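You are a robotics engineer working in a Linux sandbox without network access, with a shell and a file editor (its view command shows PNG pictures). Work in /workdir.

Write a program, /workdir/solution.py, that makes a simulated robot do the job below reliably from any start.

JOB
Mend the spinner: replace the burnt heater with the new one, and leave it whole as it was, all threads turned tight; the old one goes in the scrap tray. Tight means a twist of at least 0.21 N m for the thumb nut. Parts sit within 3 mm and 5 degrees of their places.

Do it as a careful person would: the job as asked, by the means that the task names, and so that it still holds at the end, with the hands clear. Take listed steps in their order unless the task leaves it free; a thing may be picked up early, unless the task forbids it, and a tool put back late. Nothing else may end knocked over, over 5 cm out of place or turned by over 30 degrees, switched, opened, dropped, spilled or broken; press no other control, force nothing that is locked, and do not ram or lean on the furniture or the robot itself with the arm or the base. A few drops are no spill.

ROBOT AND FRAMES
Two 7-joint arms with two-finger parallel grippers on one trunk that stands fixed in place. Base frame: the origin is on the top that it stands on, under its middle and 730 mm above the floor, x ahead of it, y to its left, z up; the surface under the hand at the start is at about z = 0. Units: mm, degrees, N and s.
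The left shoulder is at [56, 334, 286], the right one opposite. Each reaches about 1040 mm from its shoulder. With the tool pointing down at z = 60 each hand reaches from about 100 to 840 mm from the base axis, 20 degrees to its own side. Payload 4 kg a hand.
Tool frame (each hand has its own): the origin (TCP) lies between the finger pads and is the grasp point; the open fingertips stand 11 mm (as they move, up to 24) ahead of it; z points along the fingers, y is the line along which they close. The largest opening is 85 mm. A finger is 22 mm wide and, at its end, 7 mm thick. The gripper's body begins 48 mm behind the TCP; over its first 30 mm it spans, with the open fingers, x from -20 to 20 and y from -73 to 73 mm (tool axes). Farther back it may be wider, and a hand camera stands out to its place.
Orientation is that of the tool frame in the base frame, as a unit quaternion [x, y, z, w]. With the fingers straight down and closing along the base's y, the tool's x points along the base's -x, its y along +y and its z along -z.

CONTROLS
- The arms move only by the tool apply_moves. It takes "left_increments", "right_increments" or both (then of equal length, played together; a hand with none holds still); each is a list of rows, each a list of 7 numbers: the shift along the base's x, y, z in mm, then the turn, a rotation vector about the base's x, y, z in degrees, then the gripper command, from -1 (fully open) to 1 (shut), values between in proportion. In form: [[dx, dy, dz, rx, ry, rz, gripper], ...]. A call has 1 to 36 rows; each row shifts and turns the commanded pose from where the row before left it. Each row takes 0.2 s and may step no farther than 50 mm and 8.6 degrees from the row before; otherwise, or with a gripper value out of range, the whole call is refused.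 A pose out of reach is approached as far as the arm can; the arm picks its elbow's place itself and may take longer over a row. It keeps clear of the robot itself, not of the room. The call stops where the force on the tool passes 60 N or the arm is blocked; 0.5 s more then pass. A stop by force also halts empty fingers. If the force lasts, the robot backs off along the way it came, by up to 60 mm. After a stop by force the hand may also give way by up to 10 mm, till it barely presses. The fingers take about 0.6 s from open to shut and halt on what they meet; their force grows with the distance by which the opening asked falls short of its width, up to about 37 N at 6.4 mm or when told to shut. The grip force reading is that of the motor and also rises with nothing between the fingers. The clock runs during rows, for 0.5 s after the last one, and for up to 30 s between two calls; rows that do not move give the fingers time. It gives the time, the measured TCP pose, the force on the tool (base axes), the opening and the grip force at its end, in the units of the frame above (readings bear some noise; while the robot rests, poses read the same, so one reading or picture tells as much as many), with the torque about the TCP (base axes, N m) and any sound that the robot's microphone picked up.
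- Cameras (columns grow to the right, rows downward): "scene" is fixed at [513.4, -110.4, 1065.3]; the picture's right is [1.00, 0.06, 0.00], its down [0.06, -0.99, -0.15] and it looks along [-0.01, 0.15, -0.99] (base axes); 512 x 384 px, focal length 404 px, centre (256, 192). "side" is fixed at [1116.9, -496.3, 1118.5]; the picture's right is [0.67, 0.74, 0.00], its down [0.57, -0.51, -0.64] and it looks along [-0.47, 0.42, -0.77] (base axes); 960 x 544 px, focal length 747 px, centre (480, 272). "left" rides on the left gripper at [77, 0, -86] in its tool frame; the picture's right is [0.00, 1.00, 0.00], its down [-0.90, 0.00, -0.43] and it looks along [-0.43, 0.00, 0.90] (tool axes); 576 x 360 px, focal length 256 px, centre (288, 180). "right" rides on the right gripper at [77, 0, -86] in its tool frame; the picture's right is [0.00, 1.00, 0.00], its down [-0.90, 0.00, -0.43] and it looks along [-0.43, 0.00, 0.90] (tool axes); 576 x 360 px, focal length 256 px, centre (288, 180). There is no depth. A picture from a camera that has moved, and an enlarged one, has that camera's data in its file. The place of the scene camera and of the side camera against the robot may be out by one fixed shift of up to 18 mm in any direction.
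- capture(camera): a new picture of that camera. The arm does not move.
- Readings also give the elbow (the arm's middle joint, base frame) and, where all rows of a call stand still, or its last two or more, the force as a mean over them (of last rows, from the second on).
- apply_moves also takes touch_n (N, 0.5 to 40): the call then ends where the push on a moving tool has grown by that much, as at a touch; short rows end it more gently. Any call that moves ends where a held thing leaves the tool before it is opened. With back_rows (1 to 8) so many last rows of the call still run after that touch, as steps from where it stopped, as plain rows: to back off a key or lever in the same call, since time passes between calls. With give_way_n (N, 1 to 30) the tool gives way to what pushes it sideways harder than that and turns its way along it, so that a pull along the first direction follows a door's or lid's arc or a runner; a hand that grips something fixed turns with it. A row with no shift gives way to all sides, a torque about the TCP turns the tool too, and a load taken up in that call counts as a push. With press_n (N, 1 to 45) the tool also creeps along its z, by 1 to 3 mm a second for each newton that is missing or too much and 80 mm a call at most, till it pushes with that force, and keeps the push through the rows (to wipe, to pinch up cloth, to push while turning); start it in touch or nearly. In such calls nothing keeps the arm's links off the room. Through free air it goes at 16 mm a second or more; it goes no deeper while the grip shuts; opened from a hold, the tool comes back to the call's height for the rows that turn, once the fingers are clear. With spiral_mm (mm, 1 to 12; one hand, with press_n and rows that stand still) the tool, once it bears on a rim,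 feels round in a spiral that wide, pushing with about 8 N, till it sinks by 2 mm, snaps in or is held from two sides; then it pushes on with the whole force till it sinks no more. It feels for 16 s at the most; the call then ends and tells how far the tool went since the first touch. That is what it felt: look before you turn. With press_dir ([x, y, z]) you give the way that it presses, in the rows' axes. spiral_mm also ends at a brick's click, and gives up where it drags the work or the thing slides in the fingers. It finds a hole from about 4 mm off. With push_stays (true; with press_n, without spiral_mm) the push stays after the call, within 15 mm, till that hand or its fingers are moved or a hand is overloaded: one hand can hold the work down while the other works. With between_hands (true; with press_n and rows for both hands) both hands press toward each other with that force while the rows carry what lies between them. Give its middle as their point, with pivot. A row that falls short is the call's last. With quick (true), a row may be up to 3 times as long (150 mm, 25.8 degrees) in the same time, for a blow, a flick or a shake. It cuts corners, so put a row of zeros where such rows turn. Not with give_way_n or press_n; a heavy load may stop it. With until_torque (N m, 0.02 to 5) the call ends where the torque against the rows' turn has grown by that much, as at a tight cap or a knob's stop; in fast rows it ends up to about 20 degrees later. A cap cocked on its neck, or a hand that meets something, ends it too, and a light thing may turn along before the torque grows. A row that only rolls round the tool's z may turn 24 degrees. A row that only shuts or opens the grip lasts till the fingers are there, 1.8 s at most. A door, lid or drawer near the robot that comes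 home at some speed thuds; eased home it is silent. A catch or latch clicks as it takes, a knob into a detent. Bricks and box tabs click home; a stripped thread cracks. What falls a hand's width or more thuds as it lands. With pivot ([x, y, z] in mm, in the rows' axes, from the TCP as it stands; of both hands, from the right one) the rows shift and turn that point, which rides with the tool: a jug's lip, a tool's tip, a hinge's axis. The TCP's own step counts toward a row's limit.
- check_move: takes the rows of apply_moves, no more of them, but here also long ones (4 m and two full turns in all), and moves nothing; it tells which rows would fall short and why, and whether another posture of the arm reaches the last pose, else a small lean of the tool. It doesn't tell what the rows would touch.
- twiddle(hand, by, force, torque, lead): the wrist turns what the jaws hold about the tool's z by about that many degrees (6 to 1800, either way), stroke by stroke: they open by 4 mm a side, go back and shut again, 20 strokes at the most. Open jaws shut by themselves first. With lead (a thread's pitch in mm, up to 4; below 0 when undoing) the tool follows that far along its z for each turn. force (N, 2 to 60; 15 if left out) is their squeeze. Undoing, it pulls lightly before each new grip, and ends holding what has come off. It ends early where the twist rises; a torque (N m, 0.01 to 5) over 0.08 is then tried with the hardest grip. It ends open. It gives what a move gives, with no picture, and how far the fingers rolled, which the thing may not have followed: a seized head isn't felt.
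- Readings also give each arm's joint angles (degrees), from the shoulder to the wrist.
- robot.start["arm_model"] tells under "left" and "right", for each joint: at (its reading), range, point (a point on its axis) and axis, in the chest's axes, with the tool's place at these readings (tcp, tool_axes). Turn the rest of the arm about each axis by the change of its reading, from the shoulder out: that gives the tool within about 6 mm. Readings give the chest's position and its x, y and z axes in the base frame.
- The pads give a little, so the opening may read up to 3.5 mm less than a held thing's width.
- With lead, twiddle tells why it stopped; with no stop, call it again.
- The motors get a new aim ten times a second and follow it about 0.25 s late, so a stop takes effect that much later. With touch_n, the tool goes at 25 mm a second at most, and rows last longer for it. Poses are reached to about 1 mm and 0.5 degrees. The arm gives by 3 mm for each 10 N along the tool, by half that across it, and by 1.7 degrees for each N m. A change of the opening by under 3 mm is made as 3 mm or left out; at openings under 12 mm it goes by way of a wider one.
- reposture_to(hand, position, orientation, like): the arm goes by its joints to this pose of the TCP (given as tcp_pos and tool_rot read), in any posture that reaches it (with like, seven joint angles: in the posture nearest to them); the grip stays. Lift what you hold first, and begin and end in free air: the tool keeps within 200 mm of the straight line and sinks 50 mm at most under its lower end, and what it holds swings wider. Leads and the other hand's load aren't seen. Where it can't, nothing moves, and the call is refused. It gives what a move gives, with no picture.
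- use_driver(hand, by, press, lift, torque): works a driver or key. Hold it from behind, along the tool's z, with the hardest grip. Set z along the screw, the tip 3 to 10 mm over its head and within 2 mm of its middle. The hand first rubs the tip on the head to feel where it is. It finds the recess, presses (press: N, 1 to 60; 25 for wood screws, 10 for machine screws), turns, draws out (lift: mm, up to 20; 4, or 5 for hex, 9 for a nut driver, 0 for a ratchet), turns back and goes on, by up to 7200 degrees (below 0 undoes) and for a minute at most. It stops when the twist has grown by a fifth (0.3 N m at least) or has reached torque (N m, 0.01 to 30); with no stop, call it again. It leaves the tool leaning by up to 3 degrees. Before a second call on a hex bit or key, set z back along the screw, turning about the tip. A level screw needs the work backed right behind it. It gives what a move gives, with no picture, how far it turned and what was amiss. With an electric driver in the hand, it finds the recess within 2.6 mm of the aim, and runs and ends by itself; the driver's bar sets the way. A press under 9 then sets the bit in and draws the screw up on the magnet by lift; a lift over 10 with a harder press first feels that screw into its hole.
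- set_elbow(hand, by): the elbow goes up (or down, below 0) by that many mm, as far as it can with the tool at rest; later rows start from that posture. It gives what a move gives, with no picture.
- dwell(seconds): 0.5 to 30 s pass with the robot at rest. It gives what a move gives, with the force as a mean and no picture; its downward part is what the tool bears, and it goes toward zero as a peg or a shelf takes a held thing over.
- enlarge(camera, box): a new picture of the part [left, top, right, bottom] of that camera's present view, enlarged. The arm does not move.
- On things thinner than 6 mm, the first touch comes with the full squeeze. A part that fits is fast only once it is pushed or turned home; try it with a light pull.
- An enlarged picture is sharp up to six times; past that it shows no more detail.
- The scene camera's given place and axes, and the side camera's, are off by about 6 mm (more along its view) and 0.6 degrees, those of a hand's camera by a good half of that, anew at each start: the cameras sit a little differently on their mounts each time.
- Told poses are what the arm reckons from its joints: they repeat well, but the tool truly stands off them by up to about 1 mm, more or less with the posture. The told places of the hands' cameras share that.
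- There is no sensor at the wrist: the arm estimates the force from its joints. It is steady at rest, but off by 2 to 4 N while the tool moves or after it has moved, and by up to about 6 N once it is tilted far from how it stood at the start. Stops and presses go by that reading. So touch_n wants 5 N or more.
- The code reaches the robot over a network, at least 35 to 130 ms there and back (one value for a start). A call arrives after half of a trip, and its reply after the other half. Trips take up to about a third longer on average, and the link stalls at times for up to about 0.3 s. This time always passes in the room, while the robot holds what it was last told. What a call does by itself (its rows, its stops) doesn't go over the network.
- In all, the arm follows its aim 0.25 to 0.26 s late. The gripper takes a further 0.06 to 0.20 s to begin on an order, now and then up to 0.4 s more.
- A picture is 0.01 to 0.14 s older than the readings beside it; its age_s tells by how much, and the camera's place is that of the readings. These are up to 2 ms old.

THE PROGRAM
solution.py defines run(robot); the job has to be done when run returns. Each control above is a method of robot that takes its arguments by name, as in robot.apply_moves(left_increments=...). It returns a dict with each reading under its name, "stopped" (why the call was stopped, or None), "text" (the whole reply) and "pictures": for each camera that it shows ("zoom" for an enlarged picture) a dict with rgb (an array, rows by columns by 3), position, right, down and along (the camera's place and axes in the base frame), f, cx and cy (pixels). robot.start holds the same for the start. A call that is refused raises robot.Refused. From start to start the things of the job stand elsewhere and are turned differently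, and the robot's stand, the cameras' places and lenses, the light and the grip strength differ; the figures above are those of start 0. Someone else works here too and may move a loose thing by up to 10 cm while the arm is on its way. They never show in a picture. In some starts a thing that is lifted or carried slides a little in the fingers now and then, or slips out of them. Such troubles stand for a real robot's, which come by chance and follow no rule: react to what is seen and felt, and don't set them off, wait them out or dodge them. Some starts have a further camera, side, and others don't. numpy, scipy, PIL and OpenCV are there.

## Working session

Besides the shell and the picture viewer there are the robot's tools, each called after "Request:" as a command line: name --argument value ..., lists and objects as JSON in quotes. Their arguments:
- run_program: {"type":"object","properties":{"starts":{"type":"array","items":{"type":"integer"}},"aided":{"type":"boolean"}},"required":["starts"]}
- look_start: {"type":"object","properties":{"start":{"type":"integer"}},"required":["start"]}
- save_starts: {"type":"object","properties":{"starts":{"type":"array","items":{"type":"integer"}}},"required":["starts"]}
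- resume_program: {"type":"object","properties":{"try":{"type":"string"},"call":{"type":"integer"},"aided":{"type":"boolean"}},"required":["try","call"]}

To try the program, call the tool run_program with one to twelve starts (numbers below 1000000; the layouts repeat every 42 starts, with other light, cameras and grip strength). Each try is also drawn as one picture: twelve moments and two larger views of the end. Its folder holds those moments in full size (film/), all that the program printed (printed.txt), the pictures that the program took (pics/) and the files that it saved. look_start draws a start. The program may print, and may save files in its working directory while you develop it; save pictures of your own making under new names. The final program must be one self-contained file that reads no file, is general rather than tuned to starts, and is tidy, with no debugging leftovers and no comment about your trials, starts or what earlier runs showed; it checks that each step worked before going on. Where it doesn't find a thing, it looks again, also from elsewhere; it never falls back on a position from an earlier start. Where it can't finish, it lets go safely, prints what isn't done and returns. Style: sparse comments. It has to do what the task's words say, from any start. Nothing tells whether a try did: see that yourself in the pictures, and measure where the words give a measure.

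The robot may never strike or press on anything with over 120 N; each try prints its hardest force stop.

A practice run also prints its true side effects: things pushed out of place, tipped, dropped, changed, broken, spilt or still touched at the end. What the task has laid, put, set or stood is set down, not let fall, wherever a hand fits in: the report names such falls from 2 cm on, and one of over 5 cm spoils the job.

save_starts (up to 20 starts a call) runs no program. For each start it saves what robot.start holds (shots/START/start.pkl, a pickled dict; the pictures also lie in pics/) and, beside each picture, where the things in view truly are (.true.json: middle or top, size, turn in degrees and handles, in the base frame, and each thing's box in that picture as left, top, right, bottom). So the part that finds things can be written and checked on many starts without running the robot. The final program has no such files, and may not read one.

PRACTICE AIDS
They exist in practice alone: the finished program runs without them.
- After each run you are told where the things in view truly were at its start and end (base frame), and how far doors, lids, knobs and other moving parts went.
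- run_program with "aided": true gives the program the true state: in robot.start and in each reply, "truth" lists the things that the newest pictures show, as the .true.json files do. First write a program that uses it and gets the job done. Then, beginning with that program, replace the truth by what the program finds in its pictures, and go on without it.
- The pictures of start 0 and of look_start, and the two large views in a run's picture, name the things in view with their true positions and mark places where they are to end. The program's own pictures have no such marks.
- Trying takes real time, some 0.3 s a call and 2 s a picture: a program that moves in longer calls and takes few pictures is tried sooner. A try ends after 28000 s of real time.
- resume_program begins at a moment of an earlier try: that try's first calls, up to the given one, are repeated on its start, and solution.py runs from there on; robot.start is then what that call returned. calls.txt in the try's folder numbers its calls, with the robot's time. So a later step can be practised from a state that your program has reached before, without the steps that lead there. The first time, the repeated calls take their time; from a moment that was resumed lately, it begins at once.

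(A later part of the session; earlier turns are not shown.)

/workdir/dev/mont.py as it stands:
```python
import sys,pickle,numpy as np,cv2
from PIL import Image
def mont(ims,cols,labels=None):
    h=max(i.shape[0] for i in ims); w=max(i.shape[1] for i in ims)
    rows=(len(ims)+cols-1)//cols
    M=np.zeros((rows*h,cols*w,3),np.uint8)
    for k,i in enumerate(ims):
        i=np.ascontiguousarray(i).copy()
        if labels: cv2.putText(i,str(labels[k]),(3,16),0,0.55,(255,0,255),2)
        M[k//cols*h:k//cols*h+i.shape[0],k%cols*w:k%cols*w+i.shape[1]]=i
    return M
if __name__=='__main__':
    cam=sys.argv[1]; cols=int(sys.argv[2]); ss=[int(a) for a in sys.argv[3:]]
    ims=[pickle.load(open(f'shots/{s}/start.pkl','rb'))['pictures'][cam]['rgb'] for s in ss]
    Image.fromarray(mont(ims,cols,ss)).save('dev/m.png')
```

View /workdir/dev/m.png

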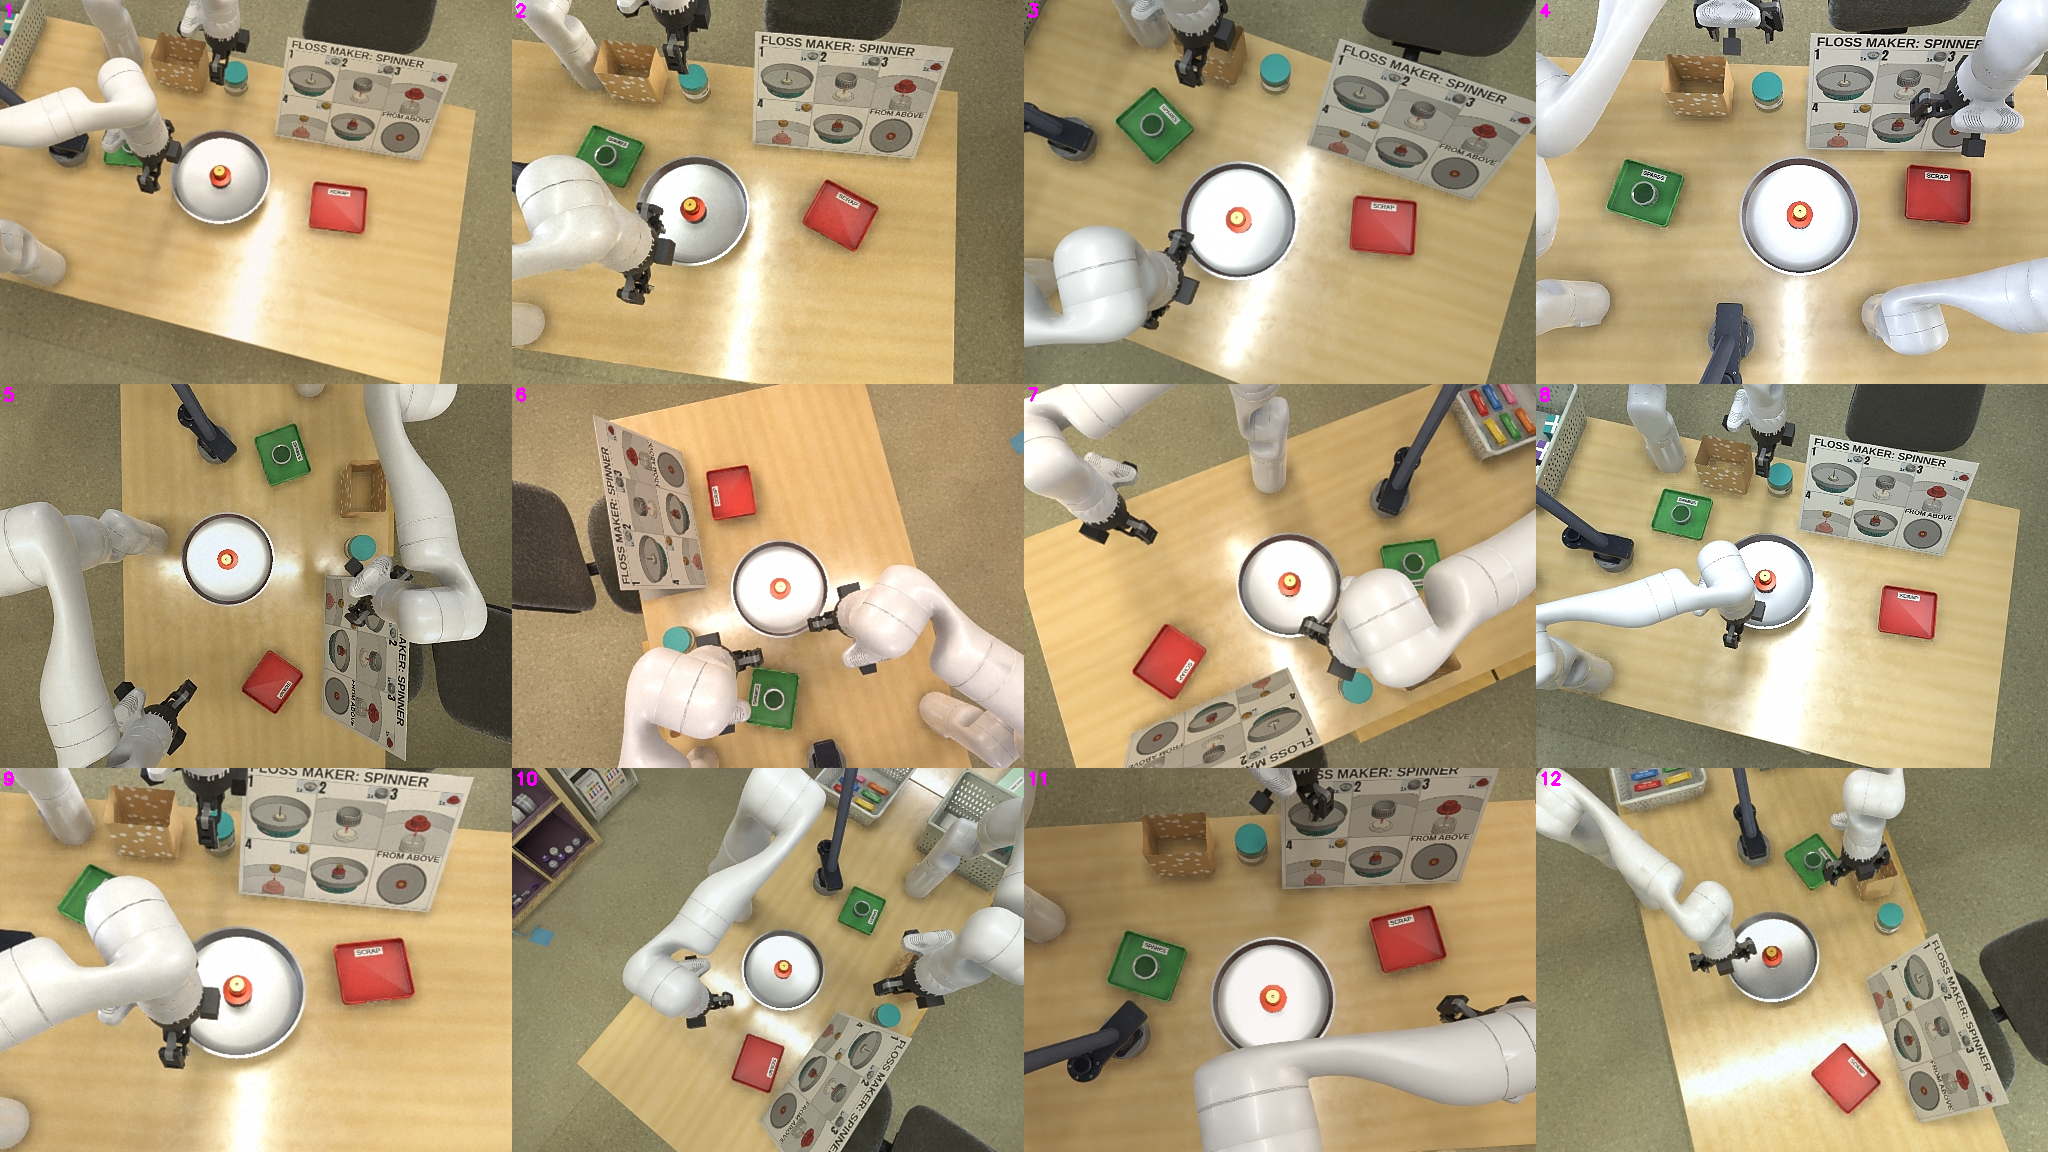

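View /workdir/dev/a.png

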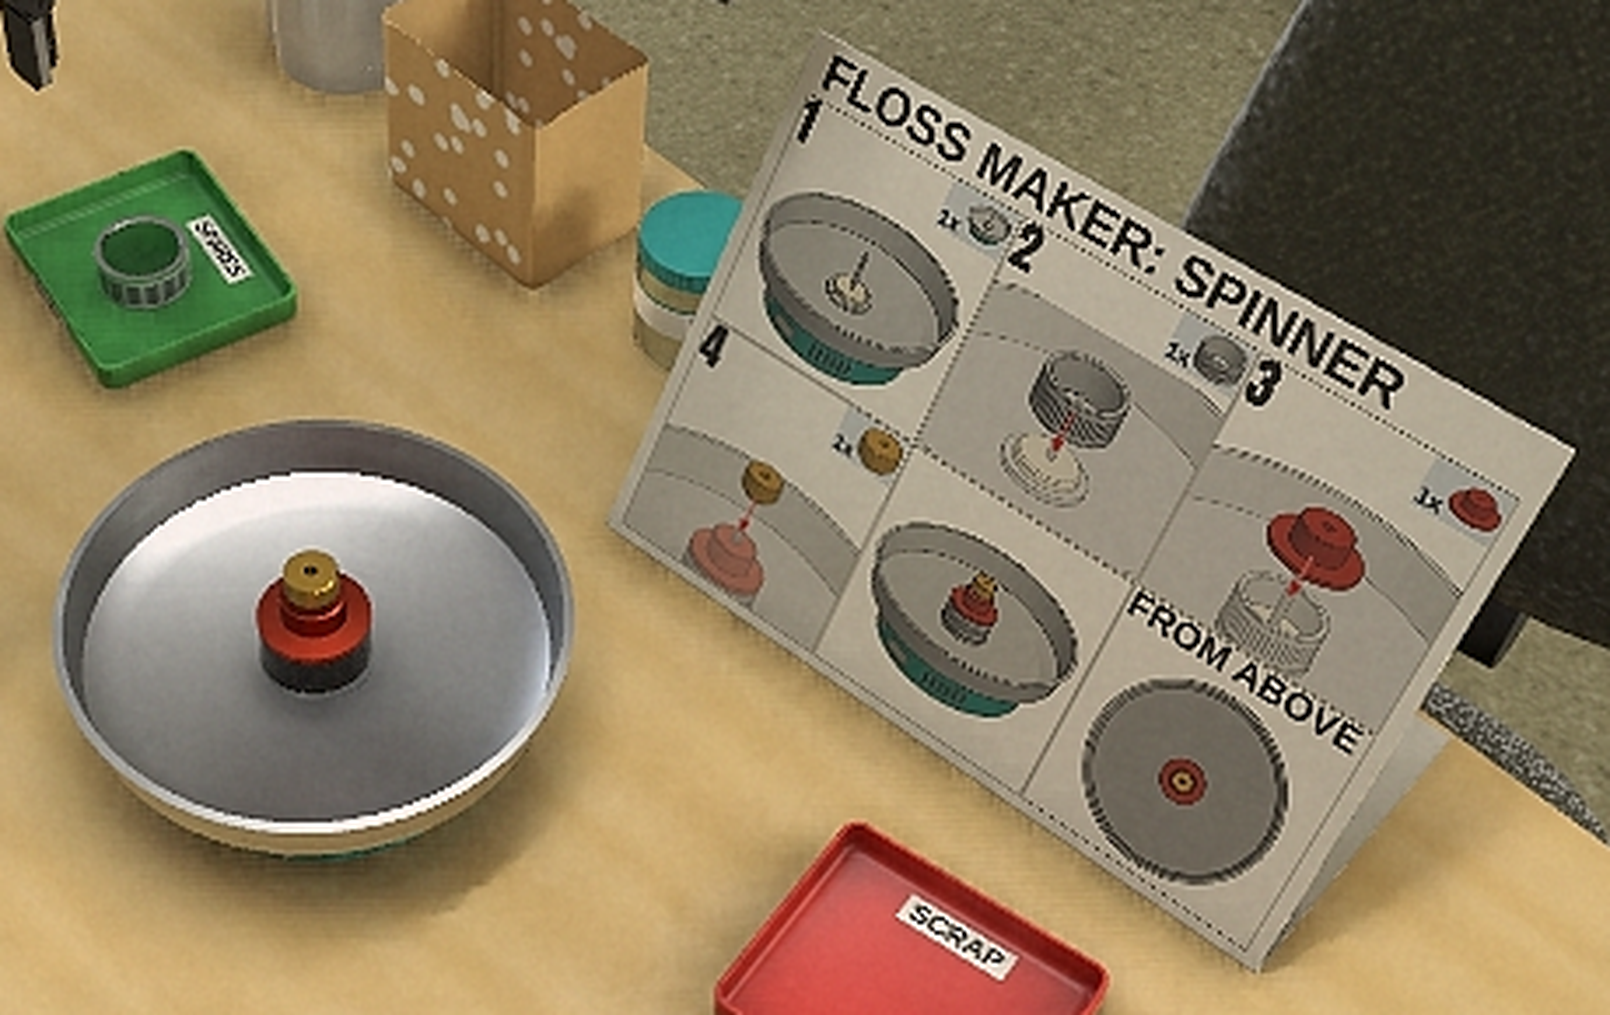

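```bash
cd /workdir && python3 dev/mont.py scene 4 13 14 15 16 17 18 19 20 21 22 23 24; cp dev/m.png dev/m1.png; python3 dev/mont.py scene 4 25 26 27 28 29 30 31 32 33 34 35 38;cp dev/m.png dev/m2.png; python3 - <<'E'
import pickle,numpy as np,json,glob
np.set_printoptions(precision=2,suppress=True,linewidth=200)
for s in range(60):
    d=pickle.load(open(f'shots/{s}/start.pkl','rb'))
    p=d['pictures']
    print(s,d['left_tcp_pos'],d['left_tool_rot'],d['right_tcp_pos'],d['right_tool_rot'],d['chest position'],p['scene']['position'],p['scene']['f'],p['left']['f'],p['right']['f'], d['left_joint angles'], d['right_joint angles'])
E
```

```text
0 [460.6, 287.9, 344.8] [-0.001, 1.0, -0.001, -0.001] [357.3, -116.5, 404.9] [0.0, 1.0, 0.0, 0.0] [0.0, -0.1, 285.9] [ 513.4 -110.4 1065.3] 404.2 255.9 255.9 [-41.2, 29.4, -76.7, 83.5, 28.3, 89.3, 145.8] [16.5, 8.3, -22.7, 80.3, 3.2, 92.1, 141.1]
1 [426.4, 173.1, 354.7] [0.0, 1.0, 0.0, 0.0] [362.8, -100.1, 358.2] [0.0, 1.0, 0.0, 0.001] [0.1, -0.2, 285.9] [ 647.  -448.5 1381.4] 527.5 255.9 255.9 [-9.4, 16.4, -44.1, 83.2, 11.4, 84.9, 145.5] [19.7, 10.3, -21.3, 86.4, 3.8, 83.9, 138.9]
2 [405.6, 215.8, 361.1] [-0.001, 1.0, 0.0, 0.0] [424.6, -176.8, 363.6] [0.0, 1.0, 0.0, 0.0] [-0.0, -0.1, 285.8] [ 616.4 -254.9 1070.9] 440.7 255.9 255.9 [4.5, 7.8, -15.9, 88.5, 2.1, 84.0, 159.5] [-12.8, 16.6, -48.4, 82.3, 12.3, 86.5, 145.0]
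3 [332.2, 176.8, 371.1] [-0.001, 1.0, 0.0, 0.0] [421.5, -184.6, 367.9] [0.0, 1.0, 0.0, 0.001] [-0.0, 0.1, 285.9] [ 577.2 -124.2 1114.3] 471.2 255.9 255.9 [27.1, 0.0, -2.1, 94.8, 0.0, 85.3, 150.8] [-19.3, 17.7, -56.8, 82.4, 14.8, 87.7, 143.2]
4 [542.8, -19.4, 333.2] [0.0, 1.0, 0.0, 0.0] [392.3, -376.5, 345.1] [0.0, 1.0, 0.0, 0.0] [0.0, -0.2, 285.7] [  97.2 -125.  1065.6] 459.1 255.9 255.9 [36.8, 42.6, 3.2, 38.7, -2.2, 98.7, 145.2] [106.7, -36.6, 72.3, 97.5, 34.7, 94.3, 144.5]
5 [542.7, -29.8, 326.5] [0.0, 1.0, 0.0, 0.0] [406.4, -477.7, 368.0] [0.0, 1.0, 0.0, 0.0] [-0.1, 0.1, 285.7] [ 331.  -144.5 1097. ] 370.0 255.9 255.9 [34.2, 44.0, -7.3, 37.6, 5.2, 98.5, 141.2] [7.8, 9.2, 37.7, 86.9, -5.6, 85.9, -150.1]
6 [338.4, 163.3, 406.9] [0.0, 1.0, 0.001, -0.001] [369.0, -76.4, 357.3] [0.0, 1.0, 0.0, 0.001] [-0.1, 0.0, 285.9] [ 389.1   54.6 1085.1] 384.8 255.9 255.9 [18.0, 2.0, -13.2, 86.3, 0.4, 91.9, 148.8] [28.1, 12.5, -14.3, 83.4, 3.1, 84.4, 137.6]
7 [459.6, -24.4, 400.7] [0.0, 1.0, 0.0, 0.001] [403.3, -480.3, 313.3] [0.0, 1.0, 0.0, 0.0] [0.0, 0.1, 285.8] [ 535.4 -103.5 1092.1] 417.1 255.9 255.9 [40.6, 32.7, -2.0, 44.4, 1.1, 102.8, 138.0] [17.8, 11.9, 51.4, 96.0, -9.5, 76.6, -144.8]
8 [406.6, 214.6, 356.2] [0.0, 1.0, 0.0, 0.001] [434.2, -150.4, 304.5] [-0.003, 1.0, 0.0, 0.001] [-0.2, 0.1, 286.1] [ 593.3 -372.9 1406.6] 527.5 255.9 255.9 [-13.9, 10.1, -38.8, 88.6, 6.4, 83.4, 154.8] [-5.0, 20.1, -42.7, 88.2, 13.9, 77.0, 141.1]
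9 [431.2, 159.2, 343.0] [0.0, 1.0, 0.0, 0.0] [428.7, -165.9, 337.3] [0.0, 1.0, 0.001, 0.0] [-0.1, -0.0, 285.8] [ 534.2 -329.1 1051.8] 527.5 255.9 255.9 [-12.6, 20.7, -53.8, 83.2, 16.7, 84.4, 139.0] [-9.1, 17.8, -45.1, 85.2, 12.6, 82.2, 143.7]
10 [460.0, 5.5, 377.5] [0.0, 1.0, 0.0, 0.0] [428.6, -435.3, 308.8] [0.0, 1.0, 0.0, 0.0] [0.1, 0.0, 285.8] [ 537.4 -302.6 1050.9] 314.6 255.9 255.9 [33.9, 29.3, -10.1, 55.1, 4.9, 96.1, 137.8] [39.8, 22.8, 79.3, 95.6, -22.6, 80.7, -137.5]
11 [543.1, -6.2, 314.1] [0.0, 1.0, 0.0, 0.0] [408.5, -475.8, 361.1] [0.0, 1.0, 0.0, 0.0] [-0.0, 0.1, 285.7] [ 213.9 -261.3 1077.5] 482.4 255.9 255.9 [31.0, 41.3, -9.8, 45.5, 6.4, 93.6, 142.0] [25.7, 12.6, 61.7, 88.3, -11.1, 85.7, -143.7]
12 [334.2, 172.9, 382.9] [0.0, 1.0, 0.0, 0.001] [431.3, -159.5, 318.9] [0.0, 1.0, 0.0, 0.0] [-0.2, 0.1, 286.0] [ 797.7 -105.4 1437.1] 514.2 255.9 255.9 [19.7, 0.5, -10.0, 92.1, 0.1, 87.3, 150.3] [-8.0, 19.2, -45.2, 87.1, 13.7, 79.4, 141.9]
13 [423.0, 179.7, 318.9] [0.001, 1.0, 0.0, 0.001] [491.1, -232.7, 310.4] [0.0, 1.0, 0.0, 0.0] [-0.1, 0.1, 285.8] [ 603.6 -238.9 1056.9] 465.3 255.9 255.9 [-11.9, 16.9, -45.7, 89.8, 12.3, 78.4, 145.1] [-23.9, 29.2, -59.5, 81.9, 25.1, 82.9, 144.6]
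14 [473.8, 268.0, 321.4] [0.0, 1.0, 0.0, 0.001] [440.4, -132.9, 332.8] [0.0, 1.0, 0.0, 0.0] [0.1, -0.0, 285.7] [ 450.  -417.8 1358.1] 527.5 255.9 255.9 [-36.1, 31.7, -74.4, 84.7, 30.6, 86.4, 142.2] [1.0, 20.2, -38.0, 81.5, 12.4, 82.5, 141.0]
15 [401.7, 224.5, 321.9] [0.0, 1.0, 0.001, 0.002] [440.9, -130.7, 304.9] [0.0, 1.0, 0.0, 0.0] [-0.0, 0.0, 285.8] [ 218.8 -363.4 1367.6] 527.5 255.9 255.9 [-14.4, 9.6, -37.0, 95.3, 6.1, 76.9, 156.3] [1.8, 21.1, -36.9, 85.4, 12.8, 77.8, 140.4]
16 [460.1, 17.7, 367.5] [0.0, 1.0, 0.0, 0.001] [320.5, -329.9, 389.2] [0.0, 1.0, 0.0, 0.0] [0.1, -0.1, 285.8] [  82.8 -219.2 1084.3] 425.3 255.9 255.9 [37.0, 27.4, -1.5, 59.4, 0.7, 93.2, 141.7] [99.5, -33.2, 54.6, 99.4, 27.0, 100.1, 135.2]
17 [524.3, 266.6, 298.4] [0.0, 1.0, 0.0, 0.0] [428.4, -167.0, 345.4] [-0.001, 1.0, 0.0, 0.0] [-0.0, -0.0, 285.8] [ 654.  -245.  1067.9] 476.4 255.9 255.9 [-30.3, 41.2, -75.3, 78.1, 39.5, 89.5, 139.2] [-11.0, 18.2, -48.3, 83.9, 13.6, 83.9, 142.8]
18 [457.1, 53.3, 368.4] [0.0, 1.0, 0.0, 0.001] [363.7, -280.7, 373.7] [0.001, 1.0, 0.002, 0.001] [-0.1, 0.1, 285.8] [ -90.3 -103.1 1074.5] 478.1 255.9 255.9 [32.3, 23.9, -4.2, 64.9, 1.7, 91.2, 143.9] [113.5, -29.3, 68.3, 96.7, 27.1, 94.3, 134.1]
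19 [336.4, 169.2, 404.2] [0.0, 1.0, 0.0, 0.0] [420.2, -186.9, 335.6] [0.0, 1.0, 0.001, 0.001] [-0.1, -0.0, 285.9] [ 714.6 -217.8 1080.6] 438.9 255.9 255.9 [25.2, 0.9, -4.9, 87.7, 0.1, 91.4, 149.9] [-20.7, 18.5, -57.6, 88.0, 15.6, 82.0, 142.4]
20 [352.1, 133.8, 387.9] [-0.001, 1.0, 0.0, 0.001] [431.6, -159.2, 347.3] [0.0, 1.0, 0.001, 0.001] [0.0, -0.1, 286.0] [ 719.2 -220.3 1074.4] 442.2 255.9 255.9 [11.9, 6.3, -24.9, 85.6, 2.7, 88.7, 143.2] [-9.6, 19.1, -48.3, 82.6, 14.2, 84.5, 141.5]
21 [419.5, 188.2, 384.7] [-0.001, 1.0, 0.0, 0.0] [349.4, -139.3, 379.4] [-0.001, 1.0, 0.0, 0.0] [0.1, -0.2, 285.9] [ 666.  -323.3 1103.2] 469.8 255.9 255.9 [-2.2, 12.0, -30.3, 80.4, 6.0, 89.2, 152.4] [10.7, 5.6, -25.2, 87.9, 2.4, 87.0, 144.2]
22 [542.5, 30.4, 344.9] [0.0, 1.0, 0.0, 0.0] [437.1, -485.1, 338.4] [0.0, 1.0, 0.0, 0.0] [-0.1, -0.1, 285.8] [ -39.7   12.3 1048.4] 462.3 255.9 255.9 [25.7, 38.3, -15.3, 46.0, 9.4, 96.6, 143.3] [15.8, 16.8, 52.2, 86.6, -13.2, 83.1, -143.2]
23 [412.9, 203.0, 356.3] [0.0, 1.0, 0.0, 0.002] [437.4, -142.1, 316.0] [0.0, 1.0, 0.001, 0.0] [0.1, -0.0, 285.8] [ 612.2    2.2 1127.5] 294.3 255.9 255.9 [-33.6, 26.3, -81.8, 86.6, 26.1, 89.3, 132.5] [-0.5, 19.7, -37.9, 85.3, 12.1, 79.1, 142.0]
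24 [355.6, 125.0, 401.5] [-0.001, 1.0, 0.0, 0.001] [357.2, -117.5, 380.5] [0.0, 1.0, 0.0, 0.0] [0.1, 0.0, 285.9] [ 483.1 -351.5 1008.6] 511.0 255.9 255.9 [12.1, 7.5, -26.4, 81.9, 3.4, 91.3, 141.7] [14.4, 8.3, -24.9, 84.9, 3.5, 87.6, 140.9]
25 [400.6, 225.7, 373.5] [0.0, 1.0, 0.0, 0.0] [338.3, -166.3, 408.5] [-0.001, 1.0, 0.0, 0.002] [0.0, 0.1, 285.8] [ 355.7 -276.9 1046.2] 417.5 255.9 255.9 [-41.0, 26.2, -88.7, 86.5, 26.2, 92.5, 133.7] [20.1, 1.4, -10.5, 86.6, 0.3, 91.9, 149.5]
26 [471.3, 270.4, 299.8] [-0.001, 1.0, 0.001, 0.0] [361.8, -102.8, 352.7] [0.0, 1.0, -0.001, 0.001] [-0.1, 0.2, 285.8] [ 739.8 -223.7 1000.4] 422.6 255.9 255.9 [-37.0, 33.6, -75.8, 88.1, 32.7, 83.8, 139.9] [19.3, 10.1, -21.4, 87.6, 3.8, 82.9, 139.1]
27 [454.4, -69.1, 379.9] [0.001, 1.0, -0.001, 0.0] [432.8, -615.2, 312.6] [-0.002, 1.0, 0.0, 0.0] [-0.0, -0.1, 285.8] [  11.5 -513.4 1425.8] 527.5 255.9 255.9 [46.2, 37.1, 2.8, 40.4, -1.8, 102.5, 135.7] [-23.0, 22.7, 22.3, 78.0, -8.6, 80.9, -134.7]
28 [392.0, 238.8, 371.9] [0.0, 1.0, 0.0, -0.001] [357.9, -117.3, 385.3] [-0.001, 1.0, -0.001, 0.0] [-0.0, -0.1, 285.8] [ 375.1  -48.4 1107.2] 345.7 255.9 255.9 [-9.8, 5.6, -27.8, 89.4, 2.6, 85.7, 161.9] [16.0, 8.3, -23.1, 83.8, 3.3, 88.6, 141.1]
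29 [456.5, -57.5, 369.7] [0.001, 1.0, -0.001, 0.001] [384.7, -578.1, 390.3] [-0.001, 1.0, 0.001, -0.002] [0.0, 0.1, 285.7] [ 643.6 -232.9 1000.7] 414.5 255.9 255.9 [43.2, 35.4, -2.5, 45.5, 1.5, 99.0, 135.0] [-16.9, 13.5, 27.8, 76.9, -6.2, 91.3, -136.0]
30 [339.9, 161.4, 373.3] [0.0, 1.0, 0.0, 0.0] [409.3, -209.1, 368.1] [0.0, 1.0, 0.001, 0.0] [-0.0, -0.2, 285.8] [ 819.7 -378.6 1351.8] 527.5 255.9 255.9 [15.0, 2.3, -16.5, 92.1, 0.7, 85.7, 148.4] [-29.6, 16.7, -64.9, 85.4, 15.1, 87.4, 145.0]
31 [331.3, 178.2, 386.0] [-0.001, 1.0, -0.001, 0.002] [438.3, -138.5, 315.1] [0.0, 1.0, -0.001, 0.0] [0.0, -0.0, 285.7] [ 731.  -245.6 1068.3] 434.0 255.9 255.9 [20.8, -0.3, -8.1, 92.4, 0.0, 87.8, 151.0] [1.1, 19.8, -36.4, 85.0, 11.9, 79.2, 141.9]
32 [542.0, 42.6, 344.6] [0.0, 1.0, 0.0, 0.001] [386.6, -481.5, 338.4] [0.0, 1.0, 0.0, 0.0] [-0.0, 0.1, 285.6] [ 166.5 -347.5 1055.1] 453.9 255.9 255.9 [24.8, 36.9, -14.2, 48.4, 8.5, 95.4, 144.6] [-0.6, 6.9, 28.1, 94.0, -3.3, 80.0, -150.8]
33 [369.3, -69.0, 402.6] [0.001, 1.0, -0.001, 0.0] [478.4, -516.4, 332.1] [0.0, 1.0, 0.0, 0.001] [-0.1, 0.2, 285.9] [-176.6 -308.5 1361.3] 527.5 255.9 255.9 [46.2, 28.2, -11.9, 52.3, 5.6, 99.9, 124.3] [6.8, 24.2, 48.7, 78.2, -18.0, 85.5, -139.3]
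34 [459.0, -13.6, 387.7] [0.001, 1.0, 0.0, -0.001] [360.6, -505.4, 385.6] [0.0, 1.0, 0.0, 0.001] [-0.0, -0.1, 285.8] [ 255.2 -435.2 1060.1] 490.1 255.9 255.9 [42.3, 30.9, 3.8, 49.8, -2.0, 99.4, 140.7] [-3.1, 4.3, 30.4, 88.1, -2.2, 88.1, -146.6]
35 [330.2, 180.7, 369.7] [0.0, 1.0, -0.001, 0.001] [443.3, -122.7, 328.0] [0.0, 1.0, 0.0, 0.0] [0.2, 0.0, 285.6] [ 705.1   18.5 1102.7] 335.3 255.9 255.9 [30.7, -0.7, 2.0, 95.7, 0.0, 84.9, 151.3] [3.4, 21.2, -36.7, 80.8, 12.6, 82.1, 140.0]
36 [458.3, -40.6, 382.6] [-0.001, 1.0, 0.0, 0.001] [318.6, -331.7, 399.4] [0.0, 1.0, 0.0, 0.0] [-0.2, 0.0, 285.8] [ 224.6 -577.8 1053.1] 451.7 255.9 255.9 [41.9, 34.0, -2.2, 45.6, 1.3, 100.4, 136.4] [99.2, -33.0, 53.7, 97.8, 26.6, 101.9, 135.6]
37 [418.4, 189.8, 348.1] [-0.002, 1.0, -0.001, 0.0] [361.1, -105.2, 362.1] [0.0, 1.0, 0.0, 0.0] [-0.0, -0.0, 285.9] [ 583.8 -353.4 1061.8] 441.6 255.9 255.9 [-10.2, 13.7, -40.3, 86.7, 8.8, 82.9, 149.5] [19.1, 9.7, -21.1, 86.4, 3.5, 84.6, 139.7]
38 [453.1, -76.6, 397.7] [0.0, 1.0, 0.0, 0.0] [450.7, -472.0, 367.3] [-0.001, 1.0, -0.001, -0.001] [0.1, -0.1, 285.6] [ 166.6  -65.  1112.7] 352.9 255.9 255.9 [45.7, 39.2, -0.4, 33.1, 0.3, 107.7, 134.1] [19.2, 18.4, 56.2, 80.5, -15.1, 89.1, -144.0]
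39 [423.6, 178.0, 340.5] [0.0, 1.0, 0.0, 0.0] [367.1, -82.8, 359.0] [0.0, 1.0, -0.001, 0.001] [-0.0, 0.0, 285.8] [ 656.7 -228.6 1054.9] 413.9 255.9 255.9 [-10.6, 16.1, -44.2, 86.3, 11.3, 82.2, 146.0] [24.3, 12.1, -18.4, 83.9, 3.9, 84.6, 137.3]
40 [466.0, 279.8, 367.5] [0.0, 1.0, 0.0, 0.001] [429.6, -164.9, 366.7] [0.0, 1.0, -0.001, 0.0] [-0.1, -0.2, 285.9] [ 524.9 -234.3 1059.2] 455.7 255.9 255.9 [-33.1, 22.4, -60.6, 79.0, 19.4, 89.5, 154.3] [-4.8, 16.3, -39.7, 80.2, 10.4, 87.1, 145.8]
41 [460.0, 8.9, 394.5] [0.001, 1.0, -0.001, 0.0] [408.2, -477.3, 398.5] [0.001, 1.0, 0.0, -0.001] [0.0, -0.0, 285.7] [ 424.7 -586.5 1070.6] 437.3 255.9 255.9 [35.5, 29.0, -6.4, 52.2, 3.1, 99.0, 139.5] [12.9, 10.0, 44.9, 81.1, -7.0, 91.9, -148.7]
42 [396.6, 232.0, 346.1] [-0.001, 1.0, -0.001, -0.001] [357.6, -116.6, 376.5] [0.0, 1.0, 0.0, 0.0] [-0.0, -0.1, 285.9] [ 646.8 -219.1 1045. ] 450.0 255.9 255.9 [-13.5, 7.6, -33.8, 92.6, 4.1, 81.2, 159.2] [16.2, 8.3, -22.8, 85.4, 3.2, 87.0, 141.0]
43 [420.0, 186.8, 319.4] [0.0, 1.0, 0.0, 0.0] [422.5, -183.4, 322.0] [0.0, 1.0, -0.001, 0.0] [-0.1, -0.0, 285.9] [ 524.  -337.6 1056.1] 513.8 255.9 255.9 [-9.1, 14.8, -39.6, 90.7, 9.6, 77.9, 148.5] [-16.7, 18.1, -52.3, 89.5, 14.6, 79.6, 143.0]
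44 [432.7, 154.6, 321.1] [0.0, 1.0, 0.0, -0.001] [349.9, -137.2, 390.4] [-0.002, 1.0, 0.0, -0.001] [0.0, -0.0, 285.7] [ 672.7 -252.8 1069.7] 463.4 255.9 255.9 [-1.7, 18.0, -36.7, 86.2, 10.8, 79.5, 144.3] [13.6, 5.6, -22.1, 85.7, 2.0, 89.1, 144.5]
45 [352.8, 131.7, 403.9] [-0.001, 1.0, 0.0, 0.0] [414.1, -199.9, 394.1] [0.001, 1.0, 0.001, 0.001] [-0.0, -0.1, 285.8] [ 728.  -383.5 1404.6] 527.5 255.9 255.9 [12.2, 6.6, -25.0, 82.4, 2.8, 91.7, 142.9] [-25.2, 16.8, -62.1, 79.8, 14.8, 92.0, 144.6]
46 [459.7, -16.8, 394.4] [0.0, 1.0, 0.0, 0.0] [414.1, -471.8, 352.2] [0.001, 1.0, 0.0, 0.001] [0.0, 0.1, 285.7] [-111.7  -55.3 1016.5] 464.9 255.9 255.9 [36.3, 32.2, -10.4, 47.1, 5.6, 101.1, 135.9] [18.6, 11.6, 50.8, 89.0, -9.0, 83.7, -147.5]
47 [453.5, -78.3, 336.2] [-0.001, 1.0, -0.001, 0.0] [386.7, -493.8, 381.1] [0.0, 1.0, 0.0, 0.0] [-0.0, -0.0, 285.7] [ 315.6 -465.2 1079. ] 527.5 255.9 255.9 [45.2, 37.1, -1.6, 48.5, 1.0, 94.3, 133.5] [3.7, 7.2, 35.7, 86.3, -4.2, 87.8, -148.0]
48 [326.2, 188.0, 388.1] [-0.001, 1.0, 0.0, -0.001] [362.7, -99.7, 378.5] [-0.001, 1.0, 0.0, 0.0] [-0.0, 0.1, 285.8] [ 767.  -230.2 1032.1] 437.9 255.9 255.9 [27.9, -1.6, 0.1, 93.3, 0.0, 88.5, 152.1] [21.3, 10.0, -19.5, 82.9, 3.3, 87.6, 139.4]
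49 [457.8, 30.3, 379.6] [0.001, 1.0, 0.0, -0.001] [335.4, -314.3, 387.1] [0.0, 1.0, 0.0, 0.0] [-0.0, -0.1, 285.6] [ 196.6 -374.5 1080.2] 463.3 255.9 255.9 [31.1, 26.7, -10.7, 58.9, 4.8, 94.9, 139.8] [104.1, -31.9, 58.7, 98.1, 27.2, 98.7, 134.7]
50 [400.8, 225.4, 346.3] [0.0, 1.0, 0.0, 0.0] [367.0, -80.8, 322.2] [0.0, 1.0, 0.0, -0.001] [-0.0, 0.0, 285.8] [ 791.7 -233.2 1034.6] 367.6 255.9 255.9 [-41.1, 27.5, -88.3, 91.0, 27.5, 88.4, 132.1] [25.7, 13.0, -16.7, 89.4, 3.8, 78.2, 137.2]
51 [467.5, 276.7, 363.8] [0.0, 1.0, 0.0, 0.0] [430.8, -158.7, 329.0] [-0.001, 1.0, 0.0, 0.0] [0.1, 0.0, 285.8] [ 502.8 -276.  1035.5] 526.5 255.9 255.9 [-36.2, 27.0, -70.8, 79.1, 25.4, 91.3, 148.2] [-7.3, 18.6, -44.4, 85.6, 13.1, 81.0, 142.6]
52 [455.6, -64.3, 408.2] [-0.001, 1.0, 0.0, 0.0] [383.4, -495.8, 317.1] [0.001, 1.0, 0.0, 0.0] [0.2, -0.0, 285.8] [ -63.3 -253.9 1023. ] 470.9 255.9 255.9 [42.6, 38.6, -7.3, 32.6, 4.9, 108.9, 133.1] [3.5, 8.4, 36.2, 96.9, -5.1, 76.3, -146.5]
53 [540.3, -55.2, 325.0] [0.001, 1.0, 0.0, 0.0] [398.0, -484.7, 371.9] [-0.001, 1.0, -0.001, 0.001] [0.0, 0.0, 285.7] [ 254.4 -128.5 1091. ] 377.4 255.9 255.9 [37.8, 47.0, -2.8, 31.7, 2.1, 101.3, 140.7] [6.1, 8.3, 36.8, 87.0, -4.9, 86.3, -149.2]
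54 [348.2, 143.8, 381.3] [-0.001, 1.0, 0.0, 0.0] [364.5, -90.3, 364.1] [0.0, 1.0, 0.0, 0.001] [0.0, 0.1, 285.6] [ 658.3 -264.8 1086. ] 454.3 255.9 255.9 [9.4, 5.2, -25.8, 88.0, 2.3, 87.4, 144.7] [22.2, 11.3, -20.0, 84.1, 3.9, 85.3, 137.9]
55 [358.5, 111.5, 362.7] [-0.001, 1.0, 0.0, 0.0] [426.4, -171.9, 309.5] [-0.001, 1.0, 0.0, 0.001] [-0.1, -0.1, 285.6] [ 617.4 -240.  1054.4] 527.5 255.9 255.9 [16.0, 9.2, -24.0, 87.1, 3.7, 84.6, 139.9] [-10.6, 18.2, -45.7, 90.1, 13.3, 77.2, 143.4]
56 [431.0, 160.5, 319.4] [0.003, 1.0, 0.002, 0.003] [441.6, -129.9, 326.1] [-0.002, 1.0, 0.0, 0.002] [0.0, 0.2, 285.8] [ 792.2 -224.5 1025.2] 462.5 255.9 255.9 [-2.2, 17.2, -36.3, 87.3, 10.7, 78.7, 145.3] [0.8, 20.8, -38.9, 82.2, 13.2, 81.4, 140.3]
57 [461.0, 288.2, 316.5] [-0.002, 1.0, -0.001, 0.0] [445.9, -111.7, 311.9] [0.0, 1.0, 0.0, 0.0] [-0.0, -0.1, 286.0] [ 296.    62.4 1059.5] 381.9 255.9 255.9 [133.8, -45.7, 79.3, 91.0, 45.1, 96.8, 127.8] [5.9, 22.4, -35.0, 81.9, 12.8, 79.7, 138.9]
58 [542.9, -22.7, 326.8] [0.0, 1.0, 0.0, 0.0] [319.0, -330.7, 396.5] [0.0, 1.0, 0.0, 0.0] [0.1, -0.0, 285.8] [ 183.5 -407.4 1078.4] 443.3 255.9 255.9 [36.0, 42.9, 0.1, 39.3, -0.1, 97.8, 144.0] [99.3, -33.0, 54.0, 98.3, 26.7, 101.4, 135.5]
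59 [336.0, 170.4, 371.8] [-0.001, 1.0, -0.001, 0.001] [343.2, -154.4, 399.5] [0.002, 1.0, 0.0, -0.001] [-0.1, 0.0, 285.8] [ 683.5 -313.7 1064.2] 527.5 255.9 255.9 [26.2, 0.8, -3.7, 93.8, 0.0, 85.3, 150.1] [10.5, 3.5, -22.6, 86.2, 1.3, 90.7, 146.8]
```

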